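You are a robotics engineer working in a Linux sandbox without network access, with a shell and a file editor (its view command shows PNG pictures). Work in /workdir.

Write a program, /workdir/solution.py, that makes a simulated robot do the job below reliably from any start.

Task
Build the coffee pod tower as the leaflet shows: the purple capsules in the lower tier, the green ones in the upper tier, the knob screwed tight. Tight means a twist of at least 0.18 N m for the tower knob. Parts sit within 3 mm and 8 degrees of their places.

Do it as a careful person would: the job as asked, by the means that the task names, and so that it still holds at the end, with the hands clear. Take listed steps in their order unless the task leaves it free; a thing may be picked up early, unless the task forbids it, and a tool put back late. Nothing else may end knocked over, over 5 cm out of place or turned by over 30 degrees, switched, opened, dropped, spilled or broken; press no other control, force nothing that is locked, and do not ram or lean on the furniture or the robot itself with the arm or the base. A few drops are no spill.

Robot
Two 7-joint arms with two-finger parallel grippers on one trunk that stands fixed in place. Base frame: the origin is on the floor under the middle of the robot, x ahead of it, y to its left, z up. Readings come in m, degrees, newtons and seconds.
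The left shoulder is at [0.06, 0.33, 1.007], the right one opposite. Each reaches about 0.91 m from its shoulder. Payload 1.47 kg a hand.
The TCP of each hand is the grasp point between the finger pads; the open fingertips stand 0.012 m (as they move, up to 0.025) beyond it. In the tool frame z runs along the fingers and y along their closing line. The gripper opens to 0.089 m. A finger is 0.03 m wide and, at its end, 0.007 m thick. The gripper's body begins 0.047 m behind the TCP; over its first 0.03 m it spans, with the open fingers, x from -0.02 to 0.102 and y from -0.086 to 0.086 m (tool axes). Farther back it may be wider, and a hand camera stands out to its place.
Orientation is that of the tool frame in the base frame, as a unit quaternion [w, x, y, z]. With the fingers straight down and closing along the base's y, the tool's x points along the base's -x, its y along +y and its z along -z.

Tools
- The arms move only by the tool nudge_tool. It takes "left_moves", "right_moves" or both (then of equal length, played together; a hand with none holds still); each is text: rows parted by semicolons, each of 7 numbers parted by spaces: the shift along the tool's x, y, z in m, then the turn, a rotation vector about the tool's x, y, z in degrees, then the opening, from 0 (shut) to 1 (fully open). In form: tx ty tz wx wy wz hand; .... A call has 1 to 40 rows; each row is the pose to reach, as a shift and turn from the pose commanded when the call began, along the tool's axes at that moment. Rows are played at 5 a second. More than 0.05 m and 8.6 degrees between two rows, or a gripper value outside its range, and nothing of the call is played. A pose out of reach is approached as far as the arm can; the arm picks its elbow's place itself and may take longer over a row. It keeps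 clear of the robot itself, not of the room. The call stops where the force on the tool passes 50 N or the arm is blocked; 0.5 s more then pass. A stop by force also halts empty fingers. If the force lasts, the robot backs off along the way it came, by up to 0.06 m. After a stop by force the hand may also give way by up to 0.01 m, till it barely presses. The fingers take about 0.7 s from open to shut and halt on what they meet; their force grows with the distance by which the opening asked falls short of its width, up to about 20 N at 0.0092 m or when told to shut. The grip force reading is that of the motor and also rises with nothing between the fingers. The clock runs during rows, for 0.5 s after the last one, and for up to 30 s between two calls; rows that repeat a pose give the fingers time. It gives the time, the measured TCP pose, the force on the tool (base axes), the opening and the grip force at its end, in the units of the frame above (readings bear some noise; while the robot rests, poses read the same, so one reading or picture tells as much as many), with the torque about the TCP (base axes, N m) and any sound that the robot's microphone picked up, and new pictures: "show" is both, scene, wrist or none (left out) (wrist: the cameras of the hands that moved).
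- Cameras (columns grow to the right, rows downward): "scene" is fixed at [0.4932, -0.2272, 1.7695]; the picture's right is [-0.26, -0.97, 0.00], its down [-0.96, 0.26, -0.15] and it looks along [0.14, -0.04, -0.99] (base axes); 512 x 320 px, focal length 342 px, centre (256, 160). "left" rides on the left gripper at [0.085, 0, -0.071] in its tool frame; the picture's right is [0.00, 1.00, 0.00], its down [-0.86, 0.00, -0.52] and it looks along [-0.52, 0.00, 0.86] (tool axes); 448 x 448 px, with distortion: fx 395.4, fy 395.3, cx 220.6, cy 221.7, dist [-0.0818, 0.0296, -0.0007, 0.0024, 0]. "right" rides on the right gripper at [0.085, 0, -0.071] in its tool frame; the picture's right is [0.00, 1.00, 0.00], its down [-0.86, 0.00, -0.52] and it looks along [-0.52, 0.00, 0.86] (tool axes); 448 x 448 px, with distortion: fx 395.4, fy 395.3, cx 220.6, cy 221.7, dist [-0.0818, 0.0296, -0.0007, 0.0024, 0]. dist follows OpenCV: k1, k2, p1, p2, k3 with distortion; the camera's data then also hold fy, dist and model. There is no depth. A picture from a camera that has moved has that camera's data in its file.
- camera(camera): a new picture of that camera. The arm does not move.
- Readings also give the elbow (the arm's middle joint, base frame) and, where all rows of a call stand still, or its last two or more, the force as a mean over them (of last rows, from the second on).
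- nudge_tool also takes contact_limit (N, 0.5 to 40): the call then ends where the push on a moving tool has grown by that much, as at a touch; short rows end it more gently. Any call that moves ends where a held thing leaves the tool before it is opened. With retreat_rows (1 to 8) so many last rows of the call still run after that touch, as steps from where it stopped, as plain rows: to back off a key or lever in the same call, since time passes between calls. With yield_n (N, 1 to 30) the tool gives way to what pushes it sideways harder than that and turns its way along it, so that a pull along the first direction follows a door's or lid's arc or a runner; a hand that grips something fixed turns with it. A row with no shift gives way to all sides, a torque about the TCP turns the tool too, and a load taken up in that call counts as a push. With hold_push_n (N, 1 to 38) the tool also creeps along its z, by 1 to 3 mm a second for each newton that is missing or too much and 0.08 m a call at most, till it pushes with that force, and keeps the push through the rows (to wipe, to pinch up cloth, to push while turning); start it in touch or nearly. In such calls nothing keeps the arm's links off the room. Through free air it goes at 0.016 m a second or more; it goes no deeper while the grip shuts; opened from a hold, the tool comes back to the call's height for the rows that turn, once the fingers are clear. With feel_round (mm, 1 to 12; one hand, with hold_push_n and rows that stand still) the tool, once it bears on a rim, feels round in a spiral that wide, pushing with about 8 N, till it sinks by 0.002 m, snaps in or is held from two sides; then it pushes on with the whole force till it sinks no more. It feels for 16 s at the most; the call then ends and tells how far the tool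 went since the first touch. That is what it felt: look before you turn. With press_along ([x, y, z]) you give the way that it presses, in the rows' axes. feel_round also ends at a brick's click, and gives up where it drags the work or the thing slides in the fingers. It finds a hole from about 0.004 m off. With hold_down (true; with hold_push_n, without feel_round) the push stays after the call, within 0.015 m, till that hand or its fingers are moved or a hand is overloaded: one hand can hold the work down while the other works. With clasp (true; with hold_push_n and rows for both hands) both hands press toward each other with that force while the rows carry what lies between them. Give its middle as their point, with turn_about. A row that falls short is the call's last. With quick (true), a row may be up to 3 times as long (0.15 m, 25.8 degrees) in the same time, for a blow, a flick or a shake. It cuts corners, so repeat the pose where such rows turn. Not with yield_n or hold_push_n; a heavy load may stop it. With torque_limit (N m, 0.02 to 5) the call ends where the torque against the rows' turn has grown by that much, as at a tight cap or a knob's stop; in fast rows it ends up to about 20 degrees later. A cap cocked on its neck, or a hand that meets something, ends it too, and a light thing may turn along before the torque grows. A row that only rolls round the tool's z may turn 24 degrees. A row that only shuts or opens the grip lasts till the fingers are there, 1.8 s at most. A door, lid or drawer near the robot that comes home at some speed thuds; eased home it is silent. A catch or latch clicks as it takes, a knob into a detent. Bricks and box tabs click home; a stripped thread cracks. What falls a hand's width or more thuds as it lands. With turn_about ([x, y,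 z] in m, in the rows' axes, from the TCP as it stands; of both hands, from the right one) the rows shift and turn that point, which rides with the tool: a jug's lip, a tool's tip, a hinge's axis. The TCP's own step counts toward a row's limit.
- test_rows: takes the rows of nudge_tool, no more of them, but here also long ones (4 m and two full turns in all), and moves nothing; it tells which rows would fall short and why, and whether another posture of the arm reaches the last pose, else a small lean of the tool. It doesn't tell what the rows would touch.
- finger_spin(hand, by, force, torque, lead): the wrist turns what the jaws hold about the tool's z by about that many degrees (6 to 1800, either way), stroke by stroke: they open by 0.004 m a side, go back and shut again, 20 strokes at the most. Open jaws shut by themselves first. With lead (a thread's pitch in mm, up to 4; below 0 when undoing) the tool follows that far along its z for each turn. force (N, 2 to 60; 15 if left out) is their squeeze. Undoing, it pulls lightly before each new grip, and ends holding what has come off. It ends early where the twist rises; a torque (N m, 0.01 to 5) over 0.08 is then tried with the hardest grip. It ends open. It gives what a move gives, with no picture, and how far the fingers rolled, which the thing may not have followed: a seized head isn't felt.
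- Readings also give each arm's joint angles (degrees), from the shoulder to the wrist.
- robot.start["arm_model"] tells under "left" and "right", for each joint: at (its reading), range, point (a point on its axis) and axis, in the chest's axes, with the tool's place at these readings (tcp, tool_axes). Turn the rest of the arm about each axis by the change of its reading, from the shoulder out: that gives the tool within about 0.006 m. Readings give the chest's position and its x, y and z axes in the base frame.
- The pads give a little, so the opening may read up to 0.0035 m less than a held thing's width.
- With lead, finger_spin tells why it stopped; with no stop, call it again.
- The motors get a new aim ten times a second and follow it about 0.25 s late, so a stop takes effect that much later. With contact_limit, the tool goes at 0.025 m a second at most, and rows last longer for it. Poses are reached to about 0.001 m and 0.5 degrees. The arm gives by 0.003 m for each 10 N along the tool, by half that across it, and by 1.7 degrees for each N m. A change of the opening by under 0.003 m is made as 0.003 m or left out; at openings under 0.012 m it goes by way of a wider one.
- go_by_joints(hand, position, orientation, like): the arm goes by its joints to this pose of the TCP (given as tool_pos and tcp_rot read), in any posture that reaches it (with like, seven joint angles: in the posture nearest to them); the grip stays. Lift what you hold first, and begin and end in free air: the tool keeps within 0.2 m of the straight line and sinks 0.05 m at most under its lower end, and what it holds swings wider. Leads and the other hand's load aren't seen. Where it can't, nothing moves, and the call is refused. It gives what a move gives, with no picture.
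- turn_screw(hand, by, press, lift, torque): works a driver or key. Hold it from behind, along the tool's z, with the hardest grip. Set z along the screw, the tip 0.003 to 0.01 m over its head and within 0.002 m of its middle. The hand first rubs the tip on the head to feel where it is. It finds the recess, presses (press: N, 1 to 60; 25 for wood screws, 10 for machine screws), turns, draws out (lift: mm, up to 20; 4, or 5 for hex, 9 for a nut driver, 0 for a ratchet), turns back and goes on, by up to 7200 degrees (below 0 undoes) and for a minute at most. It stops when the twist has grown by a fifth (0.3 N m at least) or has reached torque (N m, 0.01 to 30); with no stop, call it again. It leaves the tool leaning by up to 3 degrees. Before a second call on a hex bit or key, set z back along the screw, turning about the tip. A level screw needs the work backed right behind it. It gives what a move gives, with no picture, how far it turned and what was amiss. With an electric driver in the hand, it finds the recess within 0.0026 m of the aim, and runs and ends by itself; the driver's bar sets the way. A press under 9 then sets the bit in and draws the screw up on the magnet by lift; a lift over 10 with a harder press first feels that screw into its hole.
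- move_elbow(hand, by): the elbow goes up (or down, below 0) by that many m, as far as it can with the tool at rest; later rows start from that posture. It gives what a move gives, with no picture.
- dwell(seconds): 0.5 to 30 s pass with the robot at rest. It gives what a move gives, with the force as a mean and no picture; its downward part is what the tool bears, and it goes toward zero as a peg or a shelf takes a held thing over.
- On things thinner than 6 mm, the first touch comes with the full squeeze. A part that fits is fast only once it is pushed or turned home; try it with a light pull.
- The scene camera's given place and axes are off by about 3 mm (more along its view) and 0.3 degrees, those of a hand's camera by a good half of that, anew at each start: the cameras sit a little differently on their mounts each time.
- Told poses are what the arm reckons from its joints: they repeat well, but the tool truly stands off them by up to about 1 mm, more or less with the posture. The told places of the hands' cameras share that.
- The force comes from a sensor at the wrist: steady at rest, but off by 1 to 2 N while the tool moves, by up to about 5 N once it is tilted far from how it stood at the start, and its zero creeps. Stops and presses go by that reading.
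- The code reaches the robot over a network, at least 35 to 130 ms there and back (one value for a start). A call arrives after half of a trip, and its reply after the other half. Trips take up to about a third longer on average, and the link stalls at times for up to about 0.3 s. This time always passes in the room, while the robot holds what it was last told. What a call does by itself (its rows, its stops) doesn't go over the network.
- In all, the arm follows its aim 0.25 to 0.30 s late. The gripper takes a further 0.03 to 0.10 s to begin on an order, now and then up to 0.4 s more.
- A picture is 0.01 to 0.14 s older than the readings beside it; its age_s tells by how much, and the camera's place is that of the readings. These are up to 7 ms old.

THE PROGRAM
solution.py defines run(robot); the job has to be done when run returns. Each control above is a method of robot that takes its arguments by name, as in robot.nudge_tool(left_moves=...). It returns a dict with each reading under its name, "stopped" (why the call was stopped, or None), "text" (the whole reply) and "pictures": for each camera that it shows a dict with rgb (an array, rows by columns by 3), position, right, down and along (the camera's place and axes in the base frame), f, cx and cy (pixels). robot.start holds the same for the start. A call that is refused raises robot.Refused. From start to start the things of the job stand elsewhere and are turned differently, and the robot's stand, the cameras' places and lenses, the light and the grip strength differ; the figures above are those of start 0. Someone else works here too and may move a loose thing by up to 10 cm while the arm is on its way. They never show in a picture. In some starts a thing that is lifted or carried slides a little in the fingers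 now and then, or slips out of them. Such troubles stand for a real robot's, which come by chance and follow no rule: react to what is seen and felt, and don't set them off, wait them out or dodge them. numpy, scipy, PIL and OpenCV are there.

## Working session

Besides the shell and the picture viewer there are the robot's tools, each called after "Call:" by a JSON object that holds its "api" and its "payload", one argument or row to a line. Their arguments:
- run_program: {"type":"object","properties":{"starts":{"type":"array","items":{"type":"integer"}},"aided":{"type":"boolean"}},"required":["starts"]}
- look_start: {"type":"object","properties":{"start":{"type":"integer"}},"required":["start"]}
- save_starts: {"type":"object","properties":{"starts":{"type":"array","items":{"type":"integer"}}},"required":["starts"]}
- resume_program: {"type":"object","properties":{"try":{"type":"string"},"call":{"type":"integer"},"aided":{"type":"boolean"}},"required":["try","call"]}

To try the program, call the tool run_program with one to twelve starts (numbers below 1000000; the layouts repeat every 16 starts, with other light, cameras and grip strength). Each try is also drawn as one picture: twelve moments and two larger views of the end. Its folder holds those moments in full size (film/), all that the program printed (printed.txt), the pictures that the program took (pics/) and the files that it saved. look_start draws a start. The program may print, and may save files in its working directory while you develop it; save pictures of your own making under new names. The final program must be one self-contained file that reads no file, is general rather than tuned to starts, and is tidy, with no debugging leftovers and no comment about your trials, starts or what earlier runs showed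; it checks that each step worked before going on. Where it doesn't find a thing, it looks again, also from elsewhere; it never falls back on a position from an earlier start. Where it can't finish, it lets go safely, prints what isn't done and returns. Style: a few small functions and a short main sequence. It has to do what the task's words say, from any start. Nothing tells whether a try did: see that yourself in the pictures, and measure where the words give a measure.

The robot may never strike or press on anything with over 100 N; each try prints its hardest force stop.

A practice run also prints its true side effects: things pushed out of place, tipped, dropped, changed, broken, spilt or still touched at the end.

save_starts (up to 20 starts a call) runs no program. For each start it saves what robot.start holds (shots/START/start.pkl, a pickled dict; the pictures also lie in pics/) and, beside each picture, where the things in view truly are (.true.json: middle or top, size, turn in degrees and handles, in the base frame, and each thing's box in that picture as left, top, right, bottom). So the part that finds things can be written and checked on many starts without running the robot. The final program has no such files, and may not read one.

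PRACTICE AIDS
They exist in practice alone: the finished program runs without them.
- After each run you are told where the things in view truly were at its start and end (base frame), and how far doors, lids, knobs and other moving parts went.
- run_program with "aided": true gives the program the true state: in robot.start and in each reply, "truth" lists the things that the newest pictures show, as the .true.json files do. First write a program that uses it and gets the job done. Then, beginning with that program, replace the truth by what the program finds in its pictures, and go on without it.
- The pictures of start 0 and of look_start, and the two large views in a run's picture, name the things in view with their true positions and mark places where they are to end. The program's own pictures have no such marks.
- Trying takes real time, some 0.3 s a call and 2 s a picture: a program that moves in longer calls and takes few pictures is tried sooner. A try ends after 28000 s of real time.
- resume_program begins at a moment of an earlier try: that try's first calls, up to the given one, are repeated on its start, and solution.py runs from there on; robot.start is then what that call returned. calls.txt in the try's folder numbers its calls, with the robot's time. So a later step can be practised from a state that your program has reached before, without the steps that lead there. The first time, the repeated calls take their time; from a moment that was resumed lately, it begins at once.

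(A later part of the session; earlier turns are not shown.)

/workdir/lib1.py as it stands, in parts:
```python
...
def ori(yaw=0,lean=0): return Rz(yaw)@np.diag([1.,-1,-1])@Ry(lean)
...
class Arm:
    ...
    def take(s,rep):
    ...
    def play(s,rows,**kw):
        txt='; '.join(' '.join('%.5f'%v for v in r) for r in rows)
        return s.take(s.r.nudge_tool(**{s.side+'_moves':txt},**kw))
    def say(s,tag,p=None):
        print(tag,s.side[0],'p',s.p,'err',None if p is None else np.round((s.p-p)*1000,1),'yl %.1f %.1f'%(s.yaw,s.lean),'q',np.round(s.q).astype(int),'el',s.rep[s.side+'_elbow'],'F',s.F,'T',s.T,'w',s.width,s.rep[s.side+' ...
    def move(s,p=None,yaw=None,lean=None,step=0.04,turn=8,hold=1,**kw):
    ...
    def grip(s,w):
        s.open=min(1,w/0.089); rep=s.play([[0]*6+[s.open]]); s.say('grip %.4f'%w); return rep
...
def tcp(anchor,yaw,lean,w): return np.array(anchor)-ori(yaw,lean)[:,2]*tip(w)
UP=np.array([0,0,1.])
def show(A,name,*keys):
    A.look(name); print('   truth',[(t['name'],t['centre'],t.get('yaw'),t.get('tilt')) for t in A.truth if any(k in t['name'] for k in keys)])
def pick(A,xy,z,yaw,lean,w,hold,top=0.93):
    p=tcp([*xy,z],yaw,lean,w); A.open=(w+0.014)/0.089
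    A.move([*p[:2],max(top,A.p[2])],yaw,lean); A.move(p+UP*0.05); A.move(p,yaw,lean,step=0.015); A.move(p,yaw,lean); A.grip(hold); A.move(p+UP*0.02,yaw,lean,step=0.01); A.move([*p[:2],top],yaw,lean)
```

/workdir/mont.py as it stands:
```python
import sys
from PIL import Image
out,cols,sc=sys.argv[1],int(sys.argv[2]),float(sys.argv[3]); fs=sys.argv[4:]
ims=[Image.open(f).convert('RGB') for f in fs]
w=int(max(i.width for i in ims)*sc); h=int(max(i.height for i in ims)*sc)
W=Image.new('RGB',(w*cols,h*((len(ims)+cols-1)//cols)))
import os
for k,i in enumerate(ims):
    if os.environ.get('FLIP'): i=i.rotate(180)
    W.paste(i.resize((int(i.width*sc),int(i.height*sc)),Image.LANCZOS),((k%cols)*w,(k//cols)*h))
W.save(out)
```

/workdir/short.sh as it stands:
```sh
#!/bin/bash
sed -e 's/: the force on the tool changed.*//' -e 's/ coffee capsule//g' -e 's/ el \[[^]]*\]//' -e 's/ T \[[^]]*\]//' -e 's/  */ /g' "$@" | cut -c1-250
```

Call:
{"api": "resume_program", "payload": {
  "try": "004_start2",
  "call": 109,
  "aided": true
}}

```text
start 2: the program ran to its end; ended at 295 s after 85 calls; force stops 0; side effects: none; picture: runs/005_start2/film.png
truly, at the start (base frame, m): pod tower base middle [0.553, -0.211, 0.799], turned 92.0 degrees; pod tier middle [0.535, -0.052, 0.755], turned 76.0 degrees; purple coffee capsule middle [0.392, -0.01, 0.762], turned -68.0 degrees; purple coffee capsule middle [0.426, -0.312, 0.762], turned -33.0 degrees; purple coffee capsule middle [0.329, 0.084, 0.762], turned -149.0 degrees; purple coffee capsule middle [0.369, -0.42, 0.762], turned -105.0 degrees; pod tier middle [0.617, -0.4, 0.755], turned -156.0 degrees; green coffee capsule middle [0.439, -0.222, 0.762], turned 47.0 degrees; green coffee capsule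 middle [0.391, -0.093, 0.762], turned -110.0 degrees; green coffee capsule middle [0.663, -0.206, 0.762], turned -46.0 degrees; green coffee capsule middle [0.331, -0.201, 0.762], turned -59.0 degrees; spacer sleeve middle [0.647, -0.12, 0.756], turned -96.0 degrees; tower knob middle [0.47, -0.445, 0.755], turned 6.0 degrees; label middle [0.51, 0.115, 0.815], turned -90.0 degrees; label feeder middle [0.546, 0.115, 0.777], turned -90.0 degrees; mailer right inner wall middle [0.453, 0.232, 0.741], turned to 0.0 degrees (shut 90.0, open 0.0)
truly, at the end (base frame, m): pod tower base middle [0.553, -0.211, 0.798], turned 92.0 degrees; pod tier middle [0.553, -0.211, 0.769], turned 92.0 degrees; purple coffee capsule middle [0.514, -0.174, 0.779], turned -111.0 degrees; purple coffee capsule middle [0.517, -0.249, 0.779], turned 13.0 degrees; pod tier middle [0.553, -0.211, 0.831], turned -178.0 degrees; green coffee capsule middle [0.514, -0.175, 0.841], turned 4.0 degrees; green coffee capsule middle [0.516, -0.25, 0.841], turned -64.0 degrees; green coffee capsule middle [0.592, -0.248, 0.841], turned -89.0 degrees; spacer sleeve middle [0.553, -0.211, 0.8], turned -88.0 degrees; tower knob middle [0.424, -0.3, 0.755], turned 0.0 degrees; label middle [0.51, 0.115, 0.815], turned -90.0 degrees; mailer right inner wall middle [0.453, 0.232, 0.741], turned to 0.0 degrees (shut 90.0, open 0.0); label feeder middle [0.546, 0.115, 0.777], turned -90.0 degrees; pod tower leaflet middle [0.842, -0.286, 0.873], turned -93.0 degrees
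truly, parts that move: mailer right inner wall turns from 90 (shut) to 0 (open) degrees: 0 at the start, 0 to 0 on the way, 0 at the end
1 -18.1 q [-10   4   1 141 -32  34 -79] el [0.1319, -0.3418, 1.2959] F [ 0.   0.1 -0.1] T [-0.02 -0.01 -0.01] w 0.0571 0.0 t 278.8  
move r p [ 0.469  -0.4374  0.7717] err [-0.2  0.3  0.2] yl 96.2 -18.1 q [-10  12  -1 141 -40  27 -71] el [0.17, -0.349, 1.283] F [ 0.1  0.1 -0.3] T [-0.04  0.01  0.  ] w 0.0571 0.0 t 280.4  
move r p [ 0.47   -0.4383  0.7718] err [ 0.8 -0.6  0.3] yl 96.2 -18.1 q [-10  12  -1 141 -40  27 -71] el [0.1701, -0.3499, 1.283] F [ 0.   0.2 -0.3] T [-0.05 -0.01  0.01] w 0.0571 0.1 t 281.5  
grip 0.0000 r p [ 0.47   -0.4383  0.7718] err None yl 96.2 -18.1 q [-10  12  -1 141 -40  27 -71] el [0.1701, -0.3499, 1.283] F [ 0.2  0.3 -0.3] T [-0.06  0.02 -0.01] w 0.0429 27.3 t 283.3  
move r p [ 0.469  -0.4374  0.7913] err [-0.2  0.3 -0.2] yl 95.7 -17.7 q [-10   9   0 141 -35  31 -75] el [0.155, -0.3469, 1.289] F [ 0.1  0.3 -0.4] T [-0.04  0.01 -0.01] w 0.0429 28.1 t 284.6  
move r p [ 0.4687 -0.4376  0.8611] err [-0.5  0.1  1.1] yl 96.2 -18.1 q [-10  -2   2 140 -28  41 -84] el [0.103, -0.336, 1.302] F [-0.1  0.2 -0.4] T [-0.03 -0.02  0.  ] w 0.0429 27.7 t 285.8  
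   truth [('tower knob', [0.469, -0.445, 0.844], -167.0, 90)]
move r p [ 0.4277 -0.3002  0.8199] err [ 0.4 -0.2 -1.6] yl -0.2 -17.9 q [ -2   8   6 132   0  58   4] el [0.152, -0.3282, 1.2899] F [ 0.4  0.5 -0.1] T [-0.06  0.03  0.02] w 0.0429 28.0 t 289.4  
move r p [ 0.4277 -0.3003  0.777 ] err [ 0.4 -0.3  0.5] yl 0.0 -17.9 q [ -2  14   6 133   0  51   4] el [0.1801, -0.3279, 1.2788] F [ 0.1  0.2 -0.2] T [-0.01 -0.01  0.02] w 0.0429 27.1 t 290.7  
move r p [ 0.4275 -0.2997  0.772 ] err [0.2 0.3 4.5] yl 0.0 -17.9 q [ -2  14   6 133   0  50   4] el [0.1839, -0.3281, 1.278] F [ 0.  -0.2  0.5] T [ 0.   -0.01  0.02] w 0.0429 27.8 t 292.1 stopped in row 4 (right hand): the force on the tool changed by as much as was asked; the commanded pose now lies on the row's line, as far along as the tool got ["stopped in row 4 (right hand): the force on the tool changed by as much as was asked; the commanded pose now lies on the row's line, as far along as the tool got"]
grip 0.0570 r p [ 0.4275 -0.2996  0.772 ] err None yl 0.0 -17.9 q [ -2  14   6 133   0  50   4] el [0.1839, -0.3281, 1.278] F [-0.1  0.1  0. ] T [ 0.   -0.03  0.01] w 0.0571 0.0 t 293.2  
move r p [ 0.4265 -0.301   0.8512] err [-0.8 -1.  -0.3] yl -0.0 0.0 q [ -2  -9   6 147   2  41   3] el [0.0671, -0.325, 1.305] F [ 0.   0.2 -0.1] T [-0.02  0.    0.  ] w 0.0571 0.0 t 294.7  
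   truth [('tower knob', [0.424, -0.3, 0.755], 0.0, 90)]
```

```bash
cd /workdir; ./short.sh runs/005_start2/printed.txt | grep -E "left|truth|feel" | head -20;  python3 mont.py v/b.png 3 1 $(ls runs/005_start2/pics/*.png | tail -6); tail -2 runs/005_start2/calls.txt
```

```text
 truth [('pod tier', [0.553, -0.211, 0.769], 91.0, 0), ('pod tier', [0.618, -0.4, 0.922], -156.0, 0)]
 truth [('pod tower base', [0.553, -0.211, 0.799], 92.0, 0), ('pod tier', [0.553, -0.211, 0.769], 91.0, 0), ('pod tier', [0.554, -0.212, 0.877], -178.0, 1)]
left [ 1.74955938e-04 -6.06943099e-05 2.75798062e-02]
feel r p [ 0.5496 -0.207 0.8597] err None yl -43.0 9.7 q [-16 14 34 123 -24 43 77] F [ 0.4 -0.2 -0.4] w 0.022 28.0 t 190.2 stopped in row 5 (right hand): it sank and bears again, or is held from two sides; the commanded pose is now the measured one [
left [-2.25044062e-04 1.03930569e-03 7.98061747e-05]
 truth [('pod tower base', [0.553, -0.211, 0.799], 92.0, 0), ('pod tier', [0.553, -0.211, 0.769], 92.0, 0), ('pod tier', [0.553, -0.21, 0.831], -178.0, 0)]
left [ 0.00045878 0.00013109 -0.0008 ]
left [ 0.00036891 0.00055878 -0.0006 ]
left [ 4.12232618e-05 -3.10893766e-05 -1.20000000e-03]
left [ 3.10893766e-05 -1.58776738e-04 2.00000000e-04]
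 truth [('pod tower base', [0.553, -0.211, 0.798], 92.0, 0), ('green', [0.514, -0.175, 0.841], 4.0, 0), ('green', [0.516, -0.25, 0.841], -64.0, 0), ('green', [0.592, -0.248, 0.841], -89.0, 0), ('green', [0.59, -0.172, 0.841], -11.0, 0)]
 truth [('tower knob', [0.469, -0.445, 0.844], -167.0, 90)]
 truth [('tower knob', [0.424, -0.3, 0.755], 0.0, 90)]
193 294.7 s nudge_tool
194 294.8 s camera
```

View /workdir/v/b.png

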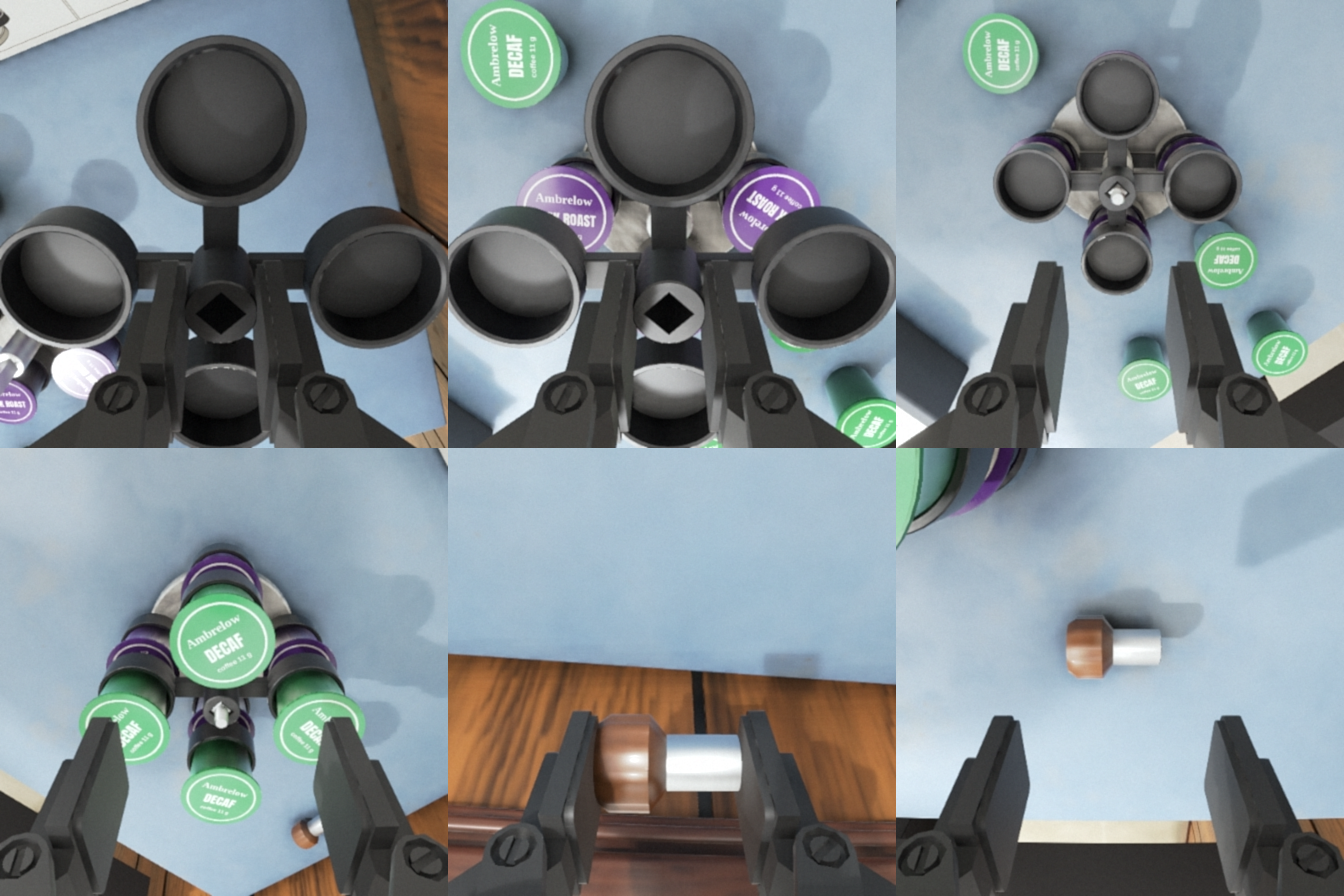

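```bash
cd /workdir; cat > e5.py <<'E'
def run(robot):
    L=Arm(robot,'left'); A=Arm(robot,'right')
    B=np.array([0.553,-0.211]); by=92
    H=np.array([0.424,-0.2885,0.755]); off=np.array([-0.004,0,0.025-0.004])
    at=lambda h,y,l: h-ori(y,l)@off
    A.open=0.044/0.089
    A.move([0.42,-0.3,0.93],-90,20)
    p=at(H,-90,50); A.move(p+UP*0.06,-90,50); show(A,'pre','knob'); A.move(p,-90,50,step=0.015); A.move(p,-90,50); A.grip(0); A.move(p+UP*0.07,-90,50); show(A,'held','knob')
    S=np.array([0.40,-0.25,0.773]); q=at(S,-40,-40)
    A.move(q+UP*0.06,-40,-40); A.move(q+UP*0.006,-40,-40); show(A,'upright','knob'); A.move(q-UP*0.004,-40,-40,step=0.002,contact_limit=1.5); print('left',A.p-q)
    A.grip(0.044); A.move(A.p+UP*0.06,-40,-40); A.move(S+UP*0.1,0,0); show(A,'stands','knob')
    k=[t for t in A.truth if 'knob' in t['name']][0]['centre']
    pick(A,k[:2],0.765,0,0,0.03,0,0.86); show(A,'held_top','knob')
    A.move([*A.p[:2],0.95],0,0)
    q=tcp([*B,0.857+0.025],0,0,0.03)
    A.move([*q[:2],0.95],0,0); A.move(q+UP*0.005,0,0); A.move(q+UP*0.005,0,0); show(A,'over','knob','base')
    A.move(q-UP*0.012,0,0,step=0.002,contact_limit=2); print('left',A.p-q); show(A,'touch','knob','base')
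E
cat lib1.py e5.py > solution.py
```

```text
(no output)
```

Call:
{"api": "resume_program", "payload": {
  "try": "005_start2",
  "call": 193,
  "aided": true
}}

```text
start 2: the program ran to its end; ended at 332 s after 31 calls; force stops 0; side effects: tower knob is still touched; picture: runs/006_start2/film.png
truly, at the start (base frame, m): pod tower base middle [0.553, -0.211, 0.799], turned 92.0 degrees; pod tier middle [0.535, -0.052, 0.755], turned 76.0 degrees; purple coffee capsule middle [0.392, -0.01, 0.762], turned -68.0 degrees; purple coffee capsule middle [0.426, -0.312, 0.762], turned -33.0 degrees; purple coffee capsule middle [0.329, 0.084, 0.762], turned -149.0 degrees; purple coffee capsule middle [0.369, -0.42, 0.762], turned -105.0 degrees; pod tier middle [0.617, -0.4, 0.755], turned -156.0 degrees; green coffee capsule middle [0.439, -0.222, 0.762], turned 47.0 degrees; green coffee capsule middle [0.391, -0.093, 0.762], turned -110.0 degrees; green coffee capsule middle [0.663, -0.206, 0.762], turned -46.0 degrees; green coffee capsule middle [0.331, -0.201, 0.762], turned -59.0 degrees; spacer sleeve middle [0.647, -0.12, 0.756], turned -96.0 degrees; tower knob middle [0.47, -0.445, 0.755], turned 6.0 degrees; label middle [0.51, 0.115, 0.815], turned -90.0 degrees; label feeder middle [0.546, 0.115, 0.777], turned -90.0 degrees; mailer right inner wall middle [0.453, 0.232, 0.741], turned to 0.0 degrees (shut 90.0, open 0.0)
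truly, at the end (base frame, m): pod tower base middle [0.553, -0.211, 0.798], turned 92.0 degrees; pod tier middle [0.553, -0.211, 0.769], turned 91.0 degrees; purple coffee capsule middle [0.514, -0.174, 0.779], turned -111.0 degrees; purple coffee capsule middle [0.518, -0.249, 0.779], turned 13.0 degrees; purple coffee capsule middle [0.592, -0.248, 0.779], turned 168.0 degrees; purple coffee capsule middle [0.59, -0.172, 0.779], turned -138.0 degrees; pod tier middle [0.553, -0.211, 0.831], turned -178.0 degrees; green coffee capsule middle [0.514, -0.174, 0.841], turned 4.0 degrees; green coffee capsule middle [0.519, -0.249, 0.841], turned -65.0 degrees; green coffee capsule middle [0.591, -0.248, 0.841], turned -89.0 degrees; green coffee capsule middle [0.588, -0.173, 0.841], turned -10.0 degrees; spacer sleeve middle [0.553, -0.211, 0.8], turned -88.0 degrees; tower knob middle [0.553, -0.211, 0.877], turned -27.0 degrees; pod tower leaflet middle [0.842, -0.286, 0.873], turned -93.0 degrees; mailer right outer wall middle [0.453, 0.307, 0.741], turned to 0.0 degrees (shut 90.0, open 0.0); mailer right wall top middle [0.453, 0.269, 0.741], turned to 0.0 degrees (shut 90.0, open 0.0)
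truly, parts that move: mailer right inner wall turns from 90 (shut) to 0 (open) degrees: 0 at the start, 0 to 0 on the way, 0 at the end; mailer right outer wall turns from 90 (shut) to 0 (open) degrees: 0 at the start, 0 to 0 on the way, 0 at the end; mailer right wall top turns from 90 (shut) to 0 (open) degrees: 0 at the start, 0 to 0 on the way, 0 at the end; mailer right front ear turns from 90 (shut) to 0 (open) degrees: -0 at the start, -0 to -0 on the way, -0 at the end; mailer right back ear turns from 90 (shut) to 0 (open) degrees: 0 at the start, 0 to 0 on the way, 0 at the end; mailer front wall turns from 90 (shut) to 0 (open) degrees: 0 at the start, 0 to 0 on the way, 0 at the end; mailer back wall turns from 90 (shut) to 0 (open) degrees: -0 at the start, -0 to -0 on the way, -0 at the end; mailer right lid wing turns from 90 (shut) to 0 (open) degrees: 0 at the start, 0 to 0 on the way, 0 at the end
5 2.5] yl 0.1 1.4 q [-10  -3  24 154   2  27  12] el [0.0971, -0.315, 1.3019] F [-1.2  0.2  5.7] T [ 0.01 -0.62  0.  ] w 0.0444 0.0 t 320.3  
move r p [ 0.4008 -0.2497  0.7923] err [0.8 0.3 2.3] yl 0.1 0.8 q [-10  -3  24 154   3  28  11] el [0.0971, -0.315, 1.3019] F [-1.6  1.   9.4] T [-0.04 -0.99  0.06] w 0.0444 0.1 t 321.4  
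grip 0.0000 r p [ 0.4008 -0.25    0.7924] err None yl 0.1 0.8 q [-10  -3  24 154   3  28  11] el [0.0971, -0.315, 1.3019] F [-1.3  1.2  9.3] T [-0.06 -0.98  0.11] w 0.0299 28.0 t 322.4  
move r p [ 0.3981 -0.2504  0.805 ] err [-1.9 -0.4 -5. ] yl -0.3 -2.4 q [-10  -4  24 152   4  35  11] el [0.0899, -0.3139, 1.303] F [ 0.   0.  -0.5] T [0.02 0.   0.  ] w 0.0299 27.8 t 323.7  
move r p [ 0.3998 -0.2497  0.8596] err [-0.2  0.3 -0.4] yl 0.0 0.2 q [ -9 -14  22 150   8  43   7] el [0.037, -0.306, 1.3031] F [-0.3  0.4 -0.6] T [-0.04 -0.05  0.  ] w 0.0299 27.8 t 325.1  
   truth [('tower knob', [0.398, -0.25, 0.829], -27.0, 0)]
move r p [ 0.4003 -0.25    0.9502] err [ 0.5 -0.3  0.2] yl 0.1 -0.3 q [-10 -24  21 141   9  62   5] el [-0.0079, -0.2989, 1.295] F [-0.1  0.  -0.4] T [-0.01 -0.01  0.01] w 0.0299 28.0 t 326.7  
move r p [ 0.5535 -0.2113  0.9507] err [ 0.5 -0.3  0.7] yl 0.0 0.2 q [-10   9  25 110  -4  62  16] el [0.1527, -0.324, 1.29] F [ 0.   0.3 -0.4] T [-0.04  0.01  0.01] w 0.0299 27.5 t 328.4  
move r p [ 0.5521 -0.2114  0.9116] err [-0.9 -0.4 -0.4] yl 0.0 0.1 q [-10  11  24 114  -5  56  18] el [0.165, -0.326, 1.2861] F [ 0.   0.2 -0.4] T [-0.03 -0.01  0.01] w 0.0299 28.7 t 329.4  
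move r p [ 0.5532 -0.211   0.9124] err [0.2 0.  0.4] yl 0.0 -0.3 q [-10  12  24 113  -6  57  18] el [0.1671, -0.326, 1.2849] F [ 0.   0.2 -0.4] T [-0.02 -0.01  0.01] w 0.0299 27.8 t 330.5  
   truth [('pod tower base', [0.553, -0.211, 0.798], 92.0, 0), ('tower knob', [0.552, -0.211, 0.881], -27.0, 1)]
move r p [ 0.5541 -0.2109  0.906 ] err [ 1.1  0.1 11. ] yl 0.0 0.2 q [-10  12  24 114  -6  55  18] el [0.1681, -0.326, 1.284] F [ 0.1  0.2 -0.9] T [-0.01 -0.05  0.02] w 0.0299 28.5 t 332.3 stopped in row 5 (right hand): the force on the tool changed by as much as was asked; the commanded pose now lies on the row's line, as far along as the tool got ["stopped in row 5 (right hand): the force on the tool changed by as much as was asked; the commanded pose now lies on the row's line, as far along as the tool got"]
left [ 1.1e-03  1.0e-04 -1.0e-03]
   truth [('pod tower base', [0.553, -0.211, 0.798], 92.0, 0), ('tower knob', [0.553, -0.211, 0.877], -27.0, 0)]
```

```bash
cd /workdir; ./short.sh runs/006_start2/printed.txt | head -24;  python3 mont.py v/b.png 4 1 $(ls runs/006_start2/pics/*.png | tail -7); tail -2 runs/006_start2/calls.txt
```

```text
move r p [ 0.4199 -0.3003 0.9298] err [-0.1 -0.3 -0.2] yl -89.9 20.0 q [-19 -18 32 140 -12 60 108] F [0.1 0.1 0. ] w 0.0444 0.1 t 297.9 
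move r p [ 0.4244 -0.2743 0.8313] err [ 0.4 0.7 -0.3] yl -90.0 50.1 q [-11 21 45 129 -53 82 157] F [-0.2 0.2 0.1] w 0.0444 0.0 t 299.6 
 truth [('tower knob', [0.424, -0.3, 0.755], 0.0, 90)]
move r p [ 0.4237 -0.2745 0.7721] err [-0.3 0.5 0.5] yl -90.0 49.7 q [ -7 30 40 128 -59 80 164] F [0.1 0.3 0.1] w 0.0444 0.0 t 301.4 
move r p [ 0.424 -0.2756 0.7712] err [ 0. -0.6 -0.4] yl -89.9 50.2 q [ -7 31 40 128 -59 80 164] F [-0.1 0.4 -0.2] w 0.0444 0.1 t 302.4 
grip 0.0000 r p [ 0.424 -0.2756 0.7713] err None yl -89.9 50.2 q [ -7 31 40 128 -59 80 164] F [ 0.1 0.1 -0.1] w 0.0296 28.2 t 303.7 
move r p [ 0.424 -0.2751 0.8419] err [ 0. -0.1 0.3] yl -90.2 50.0 q [-12 19 46 130 -52 82 156] F [ 0.1 0.4 -0.5] w 0.0296 27.2 t 304.9 
 truth [('tower knob', [0.424, -0.299, 0.825], -2.0, 90)]
move r p [ 0.4131 -0.2607 0.8468] err [ 0.4 -0.1 0.3] yl -39.8 -40.3 q [-20 15 17 123 20 77 28] F [ 0.5 0.4 -0.1] w 0.0296 28.4 t 308.5 
move r p [ 0.4122 -0.2612 0.7917] err [-0.5 -0.6 -0.8] yl -40.2 -39.8 q [-18 22 16 124 19 68 26] F [ 0.2 0.4 -0.3] w 0.0296 28.0 t 309.8 
 truth [('tower knob', [0.4, -0.251, 0.768], -27.0, 0)]
move r p [ 0.4124 -0.26 0.7856] err [-0.3 0.6 3.1] yl -40.2 -39.8 q [-18 22 16 124 19 68 26] F [0.2 0. 0. ] w 0.0296 27.7 t 311.7 stopped in row 6 (right hand)
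left [-0.00028778 0.00064631 -0.00091578]
grip 0.0440 r p [ 0.4124 -0.26 0.7856] err None yl -40.2 -39.8 q [-18 22 16 124 19 68 26] F [0.1 0.3 0.3] w 0.0444 0.0 t 312.7 
move r p [ 0.4126 -0.2601 0.8458] err [ 0.2 -0.1 0.2] yl -40.2 -39.8 q [-19 15 17 123 20 76 28] F [0.2 0.1 0.2] w 0.0444 0.1 t 314.0 
move r p [ 0.3999 -0.2507 0.8724] err [-0.1 -0.7 -0.6] yl 0.2 -0.3 q [ -9 -16 22 149 8 46 6] F [-0.1 0.1 -0.2] w 0.0444 0.0 t 316.4 
 truth [('tower knob', [0.4, -0.25, 0.761], -27.0, 0)]
move r p [ 0.4005 -0.2495 0.8725] err [0.5 0.5 0.1] yl 0.1 0.2 q [ -9 -16 22 149 8 46 7] F [ 0. 0.2 -0.3] w 0.0444 0.0 t 317.6 
move r p [ 0.399 -0.2498 0.8405] err [-1. 0.2 0.5] yl 0.1 0.2 q [ -9 -12 23 152 8 39 7] F [ 0. 0.2 -0.1] w 0.0444 0.0 t 318.6 
move r p [ 0.4021 -0.2495 0.7925] err [2.1 0.5 2.5] yl 0.1 1.4 q [-10 -3 24 154 2 27 12] F [-1.2 0.2 5.7] w 0.0444 0.0 t 320.3 
move r p [ 0.4008 -0.2497 0.7923] err [0.8 0.3 2.3] yl 0.1 0.8 q [-10 -3 24 154 3 28 11] F [-1.6 1. 9.4] w 0.0444 0.1 t 321.4 
grip 0.0000 r p [ 0.4008 -0.25 0.7924] err None yl 0.1 0.8 q [-10 -3 24 154 3 28 11] F [-1.3 1.2 9.3] w 0.0299 28.0 t 322.4 
move r p [ 0.3981 -0.2504 0.805 ] err [-1.9 -0.4 -5. ] yl -0.3 -2.4 q [-10 -4 24 152 4 35 11] F [ 0. 0. -0.5] w 0.0299 27.8 t 323.7 
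move r p [ 0.3998 -0.2497 0.8596] err [-0.2 0.3 -0.4] yl 0.0 0.2 q [ -9 -14 22 150 8 43 7] F [-0.3 0.4 -0.6] w 0.0299 27.8 t 325.1 
223 332.3 s nudge_tool
224 332.4 s camera
```

View /workdir/v/b.png

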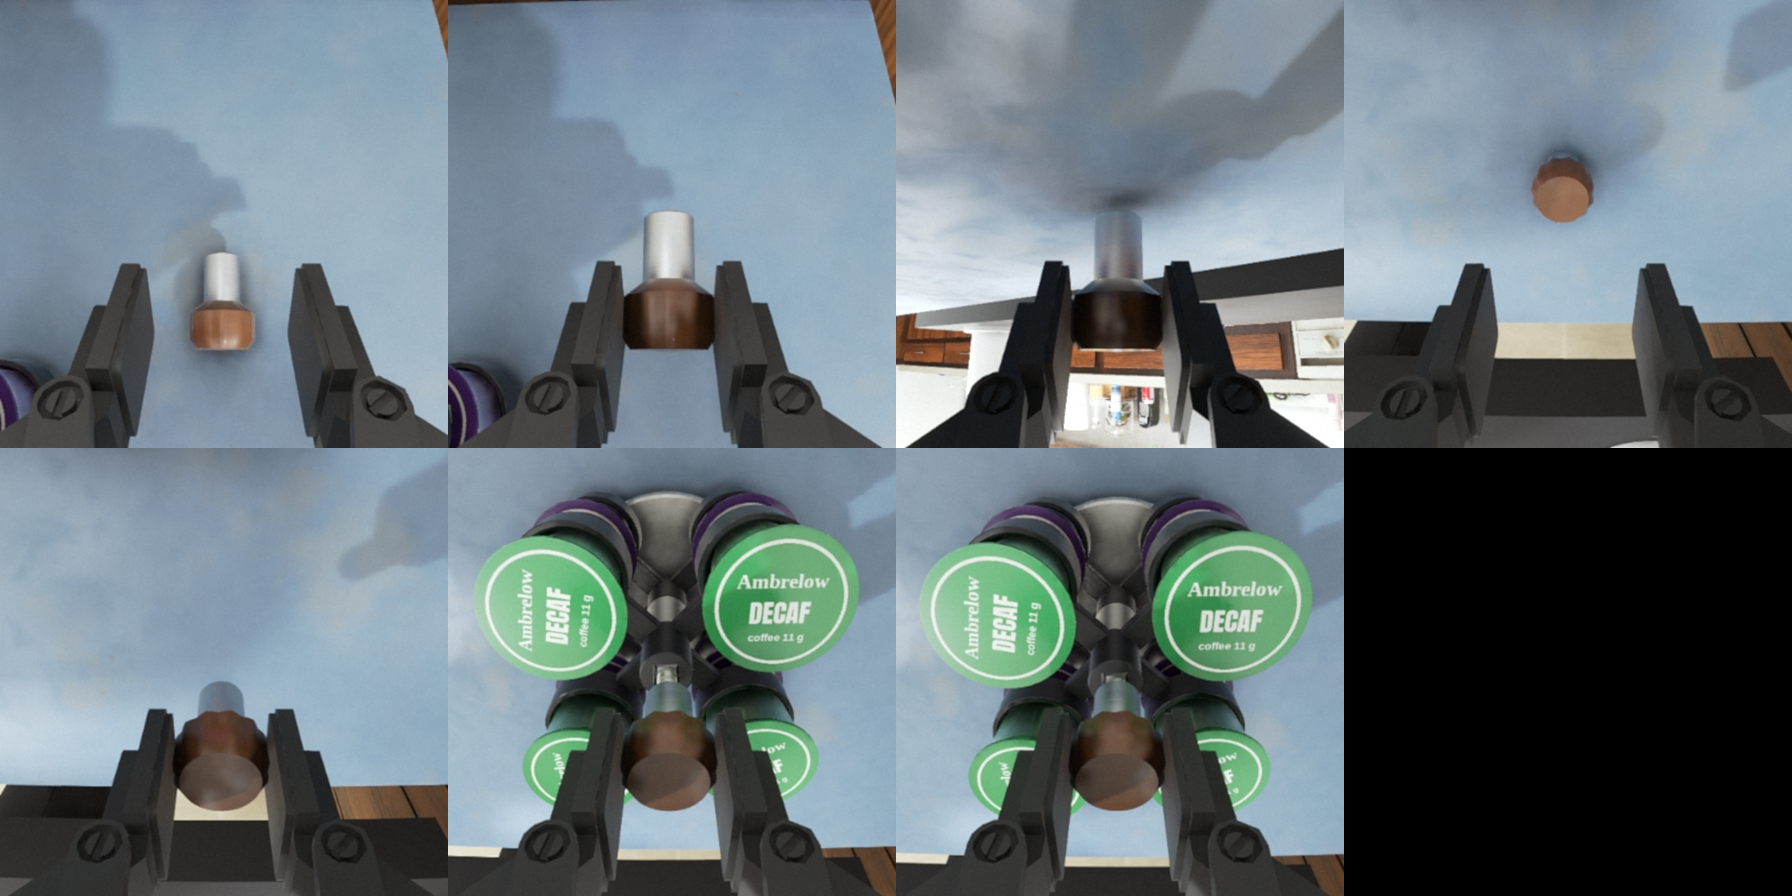

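```bash
cd /workdir; cat > e6.py <<'E'
def run(robot):
    A=Arm(robot,'right')
    for k in range(6):
        r=A.take(robot.finger_spin(hand='right',by=720,lead=1.25,torque=0.25)); A.say('spin'); 
        if k==0: print(r['text'],r.keys())
        show(A,'spin','knob','base','tier')
E
cat lib1.py e6.py > solution.py
```

```text
(no output)
```

Call:
{"api": "resume_program", "payload": {
  "try": "006_start2",
  "call": 223,
  "aided": true
}}

```text
start 2: the program ran to its end; ended at 534 s after 12 calls; force stops 0; side effects: none; picture: runs/007_start2/film.png
truly, at the start (base frame, m): pod tower base middle [0.553, -0.211, 0.799], turned 92.0 degrees; pod tier middle [0.535, -0.052, 0.755], turned 76.0 degrees; purple coffee capsule middle [0.392, -0.01, 0.762], turned -68.0 degrees; purple coffee capsule middle [0.426, -0.312, 0.762], turned -33.0 degrees; purple coffee capsule middle [0.329, 0.084, 0.762], turned -149.0 degrees; purple coffee capsule middle [0.369, -0.42, 0.762], turned -105.0 degrees; pod tier middle [0.617, -0.4, 0.755], turned -156.0 degrees; green coffee capsule middle [0.439, -0.222, 0.762], turned 47.0 degrees; green coffee capsule middle [0.391, -0.093, 0.762], turned -110.0 degrees; green coffee capsule middle [0.663, -0.206, 0.762], turned -46.0 degrees; green coffee capsule middle [0.331, -0.201, 0.762], turned -59.0 degrees; spacer sleeve middle [0.647, -0.12, 0.756], turned -96.0 degrees; tower knob middle [0.47, -0.445, 0.755], turned 6.0 degrees; label middle [0.51, 0.115, 0.815], turned -90.0 degrees; label feeder middle [0.546, 0.115, 0.777], turned -90.0 degrees; mailer right inner wall middle [0.453, 0.232, 0.741], turned to 0.0 degrees (shut 90.0, open 0.0)
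truly, at the end (base frame, m): pod tower base middle [0.553, -0.212, 0.798], turned 32.0 degrees; pod tier middle [0.553, -0.212, 0.769], turned 32.0 degrees; purple coffee capsule middle [0.566, -0.16, 0.779], turned -171.0 degrees; purple coffee capsule middle [0.502, -0.2, 0.779], turned -45.0 degrees; purple coffee capsule middle [0.541, -0.264, 0.779], turned 114.0 degrees; purple coffee capsule middle [0.605, -0.225, 0.779], turned 164.0 degrees; pod tier middle [0.554, -0.212, 0.831], turned 122.0 degrees; green coffee capsule middle [0.565, -0.16, 0.841], turned -55.0 degrees; green coffee capsule middle [0.502, -0.2, 0.841], turned -125.0 degrees; green coffee capsule middle [0.543, -0.263, 0.841], turned -147.0 degrees; green coffee capsule middle [0.604, -0.222, 0.841], turned -69.0 degrees; tower knob middle [0.553, -0.212, 0.867], turned 118.0 degrees; pod tower leaflet middle [0.842, -0.286, 0.873], turned -93.0 degrees; mailer right outer wall middle [0.453, 0.307, 0.741], turned to 0.0 degrees (shut 90.0, open 0.0); mailer right wall top middle [0.453, 0.269, 0.741], turned to 0.0 degrees (shut 90.0, open 0.0); label middle [0.51, 0.115, 0.815], turned -90.0 degrees
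truly, parts that move: mailer right inner wall turns from 90 (shut) to 0 (open) degrees: 0 at the start, 0 to 0 on the way, 0 at the end; mailer right outer wall turns from 90 (shut) to 0 (open) degrees: 0 at the start, 0 to 0 on the way, 0 at the end; mailer right wall top turns from 90 (shut) to 0 (open) degrees: 0 at the start, 0 to 0 on the way, 0 at the end; mailer right front ear turns from 90 (shut) to 0 (open) degrees: -0 at the start, -0 to -0 on the way, -0 at the end; mailer right back ear turns from 90 (shut) to 0 (open) degrees: 0 at the start, 0 to 0 on the way, 0 at the end; mailer front wall turns from 90 (shut) to 0 (open) degrees: 0 at the start, 0 to 0 on the way, 0 at the end; mailer back wall turns from 90 (shut) to 0 (open) degrees: -0 at the start, -0 to -0 on the way, -0 at the end; mailer right lid wing turns from 90 (shut) to 0 (open) degrees: 0 at the start, 0 to 0 on the way, 0 at the end
', [0.553, -0.21, 0.873], -28.0, 0)]
spin r p [ 0.5532 -0.2108  0.9022] err None yl -0.5 0.1 q [  6  11   8 115   0  54  14] el [0.165, -0.3122, 1.2851] F [ 0.   0.3 -0.1] T [-0.02 -0.01  0.  ] w 0.0444 0.1 t 432.1  ['fingers rolled: 720.0', 'strokes: 6']
   truth [('pod tower base', [0.553, -0.21, 0.798], 91.0, 0), ('pod tier', [0.553, -0.21, 0.769], 90.0, 0), ('pod tier', [0.553, -0.21, 0.831], -179.0, 0), ('tower knob', [0.553, -0.21, 0.87], -30.0, 0)]
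spin r p [ 0.5533 -0.2102  0.9003] err None yl -0.5 -0.1 q [  7  11   6 115   0  54  14] el [0.1659, -0.311, 1.284] F [ 0.1  0.1 -0.2] T [0.   0.01 0.  ] w 0.0444 0.1 t 483.1  ['fingers rolled: 720.0', 'strokes: 6']
   truth [('pod tower base', [0.553, -0.21, 0.798], 90.0, 0), ('pod tier', [0.553, -0.21, 0.769], 90.0, 0), ('pod tier', [0.553, -0.21, 0.831], -180.0, 0), ('tower knob', [0.553, -0.21, 0.868], -33.0, 0)]
spin r p [ 0.5524 -0.2123  0.899 ] err None yl 18.9 0.1 q [  6  11   8 115   0  54  -5] el [0.167, -0.3119, 1.284] F [ 0.   0.  -0.2] T [0.01 0.01 0.  ] w 0.0444 0.1 t 509.2 the twist at the wrist rose to the torque asked for ['fingers rolled: 154.0', 'strokes: 4', 'stopped: the twist at the wrist rose to the torque asked for']
   truth [('pod tower base', [0.553, -0.212, 0.798], 39.0, 0), ('pod tier', [0.554, -0.212, 0.769], 39.0, 0), ('pod tier', [0.554, -0.212, 0.831], 129.0, 0), ('tower knob', [0.553, -0.212, 0.867], 125.0, 0)]
spin r p [ 0.5525 -0.2122  0.8988] err None yl 6.8 0.0 q [  7  11   6 115  -1  54   7] el [0.1661, -0.311, 1.2839] F [ 0.   0.1 -0.3] T [ 0.01 -0.01  0.  ] w 0.0447 0.0 t 521.2 the twist at the wrist rose to the torque asked for ['fingers rolled: 1.0', 'strokes: 2', 'stopped: the twist at the wrist rose to the torque asked for']
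   truth [('pod tower base', [0.553, -0.212, 0.798], 32.0, 0), ('pod tier', [0.554, -0.212, 0.769], 32.0, 0), ('pod tier', [0.554, -0.212, 0.831], 122.0, 0), ('tower knob', [0.553, -0.212, 0.867], 117.0, 0)]
spin r p [ 0.5524 -0.2121  0.8988] err None yl -6.0 -0.0 q [  8  11   5 115  -1  54  20] el [0.166, -0.3099, 1.2851] F [-0.1  0.2 -0.4] T [-0.02 -0.02  0.  ] w 0.0444 0.0 t 534.0 the twist at the wrist rose to the torque asked for ['fingers rolled: 12.0', 'strokes: 2', 'stopped: the twist at the wrist rose to the torque asked for']
   truth [('pod tower base', [0.553, -0.212, 0.798], 32.0, 0), ('pod tier', [0.553, -0.212, 0.769], 32.0, 0), ('pod tier', [0.554, -0.212, 0.831], 122.0, 0), ('tower knob', [0.553, -0.212, 0.867], 118.0, 0)]
```

```bash
cd /workdir; tail -13 runs/007_start2/calls.txt; head -24 runs/007_start2/printed.txt | cut -c1-300
cat > e7.py <<'E'
def run(robot):
    A=Arm(robot,'right')
    A.move(None,60,0); A.grip(0)
    for k in range(22):
        A.move(None,A.yaw-8,0,turn=2,hold=2)
        if k%7==0 or k==21: show(A,'spin','knob','base')
    for push in (8,15):
        A.grip(0.04); A.move(None,60,0); A.grip(0)
        A.play([[0]*6+[0]]*5,hold_push_n=push,hold_down=True); A.say('push'); show(A,'spin','knob','base')
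        for k in range(4):
            A.play([[0]*5+[min(j,4)*1.0,0] for j in range(1,8)],hold_push_n=push,hold_down=True); A.say('roll')
        show(A,'spin','knob','base')
    A.grip(0.04); show(A,'spin','knob','base')
E
cat lib1.py e7.py > solution.py
```

```text
223 332.3 s nudge_tool
224 381.1 s finger_spin
225 381.2 s camera
226 432.1 s finger_spin
227 432.2 s camera
228 483.1 s finger_spin
229 483.2 s camera
230 509.2 s finger_spin
231 509.4 s camera
232 521.2 s finger_spin
233 521.3 s camera
234 534.0 s finger_spin
235 534.1 s camera
spin r p [ 0.5521 -0.2103  0.9044] err None yl -0.3 0.2 q [  2  11  12 115  -2  54  15] el [0.1638, -0.3151, 1.2851] F [ 0.3  0.3 -0.3] T [-0.03  0.03  0.01] w 0.0444 0.0 t 381.1  ['fingers rolled: 720.0', 'strokes: 6']
t: 381.1
left_tool_pos: [0.4499, 0.3298, 1.0505]
left_tcp_rot: [0.0, 0.0, 1.0, 0.0]
left_wrist_force: [-0.3, 0.5, 0.0]
left_mean force: [-0.24, 0.33, 0.03]
left_ft_torque: [-0.08, -0.04, 0.01]
left_width: 0.0887
left_gripper_force: 0.1
left_joint angles: [18.6, -18.0, -16.0, 120.8, -5.0, 76.7, -175.4]
left_elbow: [0.0241, 0.3569, 1.301]
right_tool_pos: [0.5521, -0.2103, 0.9044]
right_tcp_rot: [-0.004, 1.0, -0.003, 0.002]
right_wrist_force: [0.3, 0.3, -0.3]
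right_mean force: [0.25, 0.33, -0.31]
right_ft_torque: [-0.03, 0.03, 0.01]
right_width: 0.0444
right_gripper_force: 0.0
right_joint angles: [2.5, 10.7, 11.5, 114.8, -2.0, 54.5, 15.4]
right_elbow: [0.1638, -0.3151, 1.2851]
chest position: [0.0001, -0.0001, 1.0071]
chest axes: [[1.0, 0.0, 0.0], [0.0, 1.0, 0.0], [0.0, 0.0, 1.0]]
fingers rolled: 720.0
strokes: 6 dict_keys(['stopped', 'text', 't', 'left_tool_pos', 'left_tcp_rot', 'left_wrist_force', 'left_mean force', 'left_ft_torque', 'left_width', 'left_gripper_force', 'left_joint angles', 'left_elbow', 'right_tool_pos', 'right_tcp_rot', 'right_wrist_force', 'right_mean force', 'right_ft_torque'
```

Call:
{"api": "resume_program", "payload": {
  "try": "007_start2",
  "call": 228,
  "aided": true
}}

```text
start 2: the program ran to its end; ended at 567 s after 51 calls; force stops 0; side effects: none; picture: runs/008_start2/film.png
truly, at the start (base frame, m): pod tower base middle [0.553, -0.211, 0.799], turned 92.0 degrees; pod tier middle [0.535, -0.052, 0.755], turned 76.0 degrees; purple coffee capsule middle [0.392, -0.01, 0.762], turned -68.0 degrees; purple coffee capsule middle [0.426, -0.312, 0.762], turned -33.0 degrees; purple coffee capsule middle [0.329, 0.084, 0.762], turned -149.0 degrees; purple coffee capsule middle [0.369, -0.42, 0.762], turned -105.0 degrees; pod tier middle [0.617, -0.4, 0.755], turned -156.0 degrees; green coffee capsule middle [0.439, -0.222, 0.762], turned 47.0 degrees; green coffee capsule middle [0.391, -0.093, 0.762], turned -110.0 degrees; green coffee capsule middle [0.663, -0.206, 0.762], turned -46.0 degrees; green coffee capsule middle [0.331, -0.201, 0.762], turned -59.0 degrees; spacer sleeve middle [0.647, -0.12, 0.756], turned -96.0 degrees; tower knob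 middle [0.47, -0.445, 0.755], turned 6.0 degrees; label middle [0.51, 0.115, 0.815], turned -90.0 degrees; label feeder middle [0.546, 0.115, 0.777], turned -90.0 degrees; mailer right inner wall middle [0.453, 0.232, 0.741], turned to 0.0 degrees (shut 90.0, open 0.0)
truly, at the end (base frame, m): pod tower base middle [0.553, -0.211, 0.798], turned 47.0 degrees; pod tier middle [0.554, -0.211, 0.769], turned 46.0 degrees; purple coffee capsule middle [0.553, -0.158, 0.779], turned -156.0 degrees; purple coffee capsule middle [0.502, -0.213, 0.779], turned -32.0 degrees; purple coffee capsule middle [0.555, -0.264, 0.779], turned 123.0 degrees; purple coffee capsule middle [0.607, -0.21, 0.779], turned 177.0 degrees; pod tier middle [0.554, -0.211, 0.831], turned 136.0 degrees; green coffee capsule middle [0.553, -0.157, 0.841], turned -43.0 degrees; green coffee capsule middle [0.5, -0.213, 0.841], turned -107.0 degrees; green coffee capsule middle [0.555, -0.265, 0.841], turned -135.0 degrees; green coffee capsule middle [0.606, -0.209, 0.841], turned -56.0 degrees; spacer sleeve middle [0.554, -0.211, 0.8], turned -134.0 degrees; tower knob middle [0.553, -0.211, 0.867], turned 141.0 degrees; pod tower leaflet middle [0.842, -0.286, 0.873], turned -93.0 degrees; mailer right outer wall middle [0.453, 0.307, 0.741], turned to 0.0 degrees (shut 90.0, open 0.0); mailer right wall top middle [0.453, 0.269, 0.741], turned to 0.0 degrees (shut 90.0, open 0.0)
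truly, parts that move: mailer right inner wall turns from 90 (shut) to 0 (open) degrees: 0 at the start, 0 to 0 on the way, 0 at the end; mailer right outer wall turns from 90 (shut) to 0 (open) degrees: 0 at the start, 0 to 0 on the way, 0 at the end; mailer right wall top turns from 90 (shut) to 0 (open) degrees: 0 at the start, 0 to 0 on the way, 0 at the end
 [-0.04  0.09  0.09] w 0.0299 28.2 t 548.1  
roll r p [ 0.5534 -0.2101  0.9   ] err None yl 48.1 0.3 q [  4  11  10 115  -2  54 -33] el [0.1669, -0.313, 1.284] F [-2.7  0.5  7. ] T [0.04 0.12 0.04] w 0.0296 28.2 t 550.2  
roll r p [ 0.5539 -0.2101  0.8994] err None yl 44.0 0.4 q [  4  11  10 115  -2  54 -29] el [0.1669, -0.313, 1.284] F [-3.   0.8  7.2] T [-0.01  0.06  0.09] w 0.0296 28.1 t 552.3  
   truth [('pod tower base', [0.553, -0.211, 0.798], 47.0, 0), ('tower knob', [0.553, -0.211, 0.867], 143.0, 0)]
grip 0.0400 r p [ 0.5532 -0.2114  0.8934] err None yl 43.9 0.0 q [  4  12  10 115  -2  53 -29] el [0.17, -0.313, 1.283] F [ 0.2 -0.1 -0.3] T [ 0.01  0.02 -0.01] w 0.0391 0.1 t 553.4  
move r p [ 0.5528 -0.2112  0.8935] err [-0.4  0.2  0.1] yl 59.7 0.4 q [  3  12  11 116  -3  53 -44] el [0.169, -0.3141, 1.2839] F [ 0.   0.  -0.1] T [0.01 0.01 0.01] w 0.0391 0.0 t 554.9  
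grip 0.0000 r p [ 0.5527 -0.2111  0.8935] err None yl 59.6 0.4 q [  3  12  11 116  -3  53 -44] el [0.169, -0.3141, 1.2839] F [-0.2  0.   0.1] T [ 0.03  0.03 -0.04] w 0.0296 27.7 t 555.9  
push r p [ 0.553  -0.2109  0.893 ] err None yl 59.7 0.6 q [  3  12  11 116  -3  52 -44] el [0.169, -0.3141, 1.2839] F [-8.2 -2.3 15.3] T [0.03 0.23 0.06] w 0.0296 28.1 t 557.6  
   truth [('pod tower base', [0.553, -0.211, 0.799], 47.0, 0), ('tower knob', [0.553, -0.211, 0.867], 143.0, 0)]
roll r p [ 0.5534 -0.2102  0.8923] err None yl 56.0 0.4 q [  3  12  11 116  -3  52 -40] el [0.17, -0.3141, 1.2831] F [-6.3 -0.6 14.5] T [-0.03  0.16  0.11] w 0.0296 27.9 t 559.9  
roll r p [ 0.5537 -0.2097  0.8906] err None yl 52.2 0.4 q [  4  12  10 116  -3  52 -36] el [0.1711, -0.3129, 1.2831] F [-6.8 -1.2 15.7] T [-0.01  0.14  0.04] w 0.0296 28.0 t 561.9  
roll r p [ 0.5543 -0.2094  0.889 ] err None yl 47.9 0.4 q [  4  12  10 116  -3  52 -32] el [0.1718, -0.313, 1.282] F [-5.1 -0.5 15.2] T [-0.01  0.11  0.04] w 0.0296 27.7 t 564.0  
roll r p [ 0.5547 -0.2094  0.8875] err None yl 44.0 0.4 q [  4  12  10 116  -3  52 -28] el [0.1719, -0.3119, 1.2822] F [-4.3  0.1 14.7] T [0.02 0.1  0.  ] w 0.0296 28.2 t 566.0  
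   truth [('pod tower base', [0.553, -0.211, 0.798], 47.0, 0), ('tower knob', [0.553, -0.211, 0.867], 141.0, 0)]
grip 0.0400 r p [ 0.5533 -0.2108  0.8784] err None yl 44.0 -0.0 q [  4  13  10 116  -3  51 -28] el [0.176, -0.3122, 1.2809] F [ 0.1  0.  -0.4] T [-0.01  0.01  0.  ] w 0.04 0.0 t 567.2  
   truth [('pod tower base', [0.553, -0.211, 0.798], 47.0, 0), ('tower knob', [0.553, -0.211, 0.867], 141.0, 0)]
```

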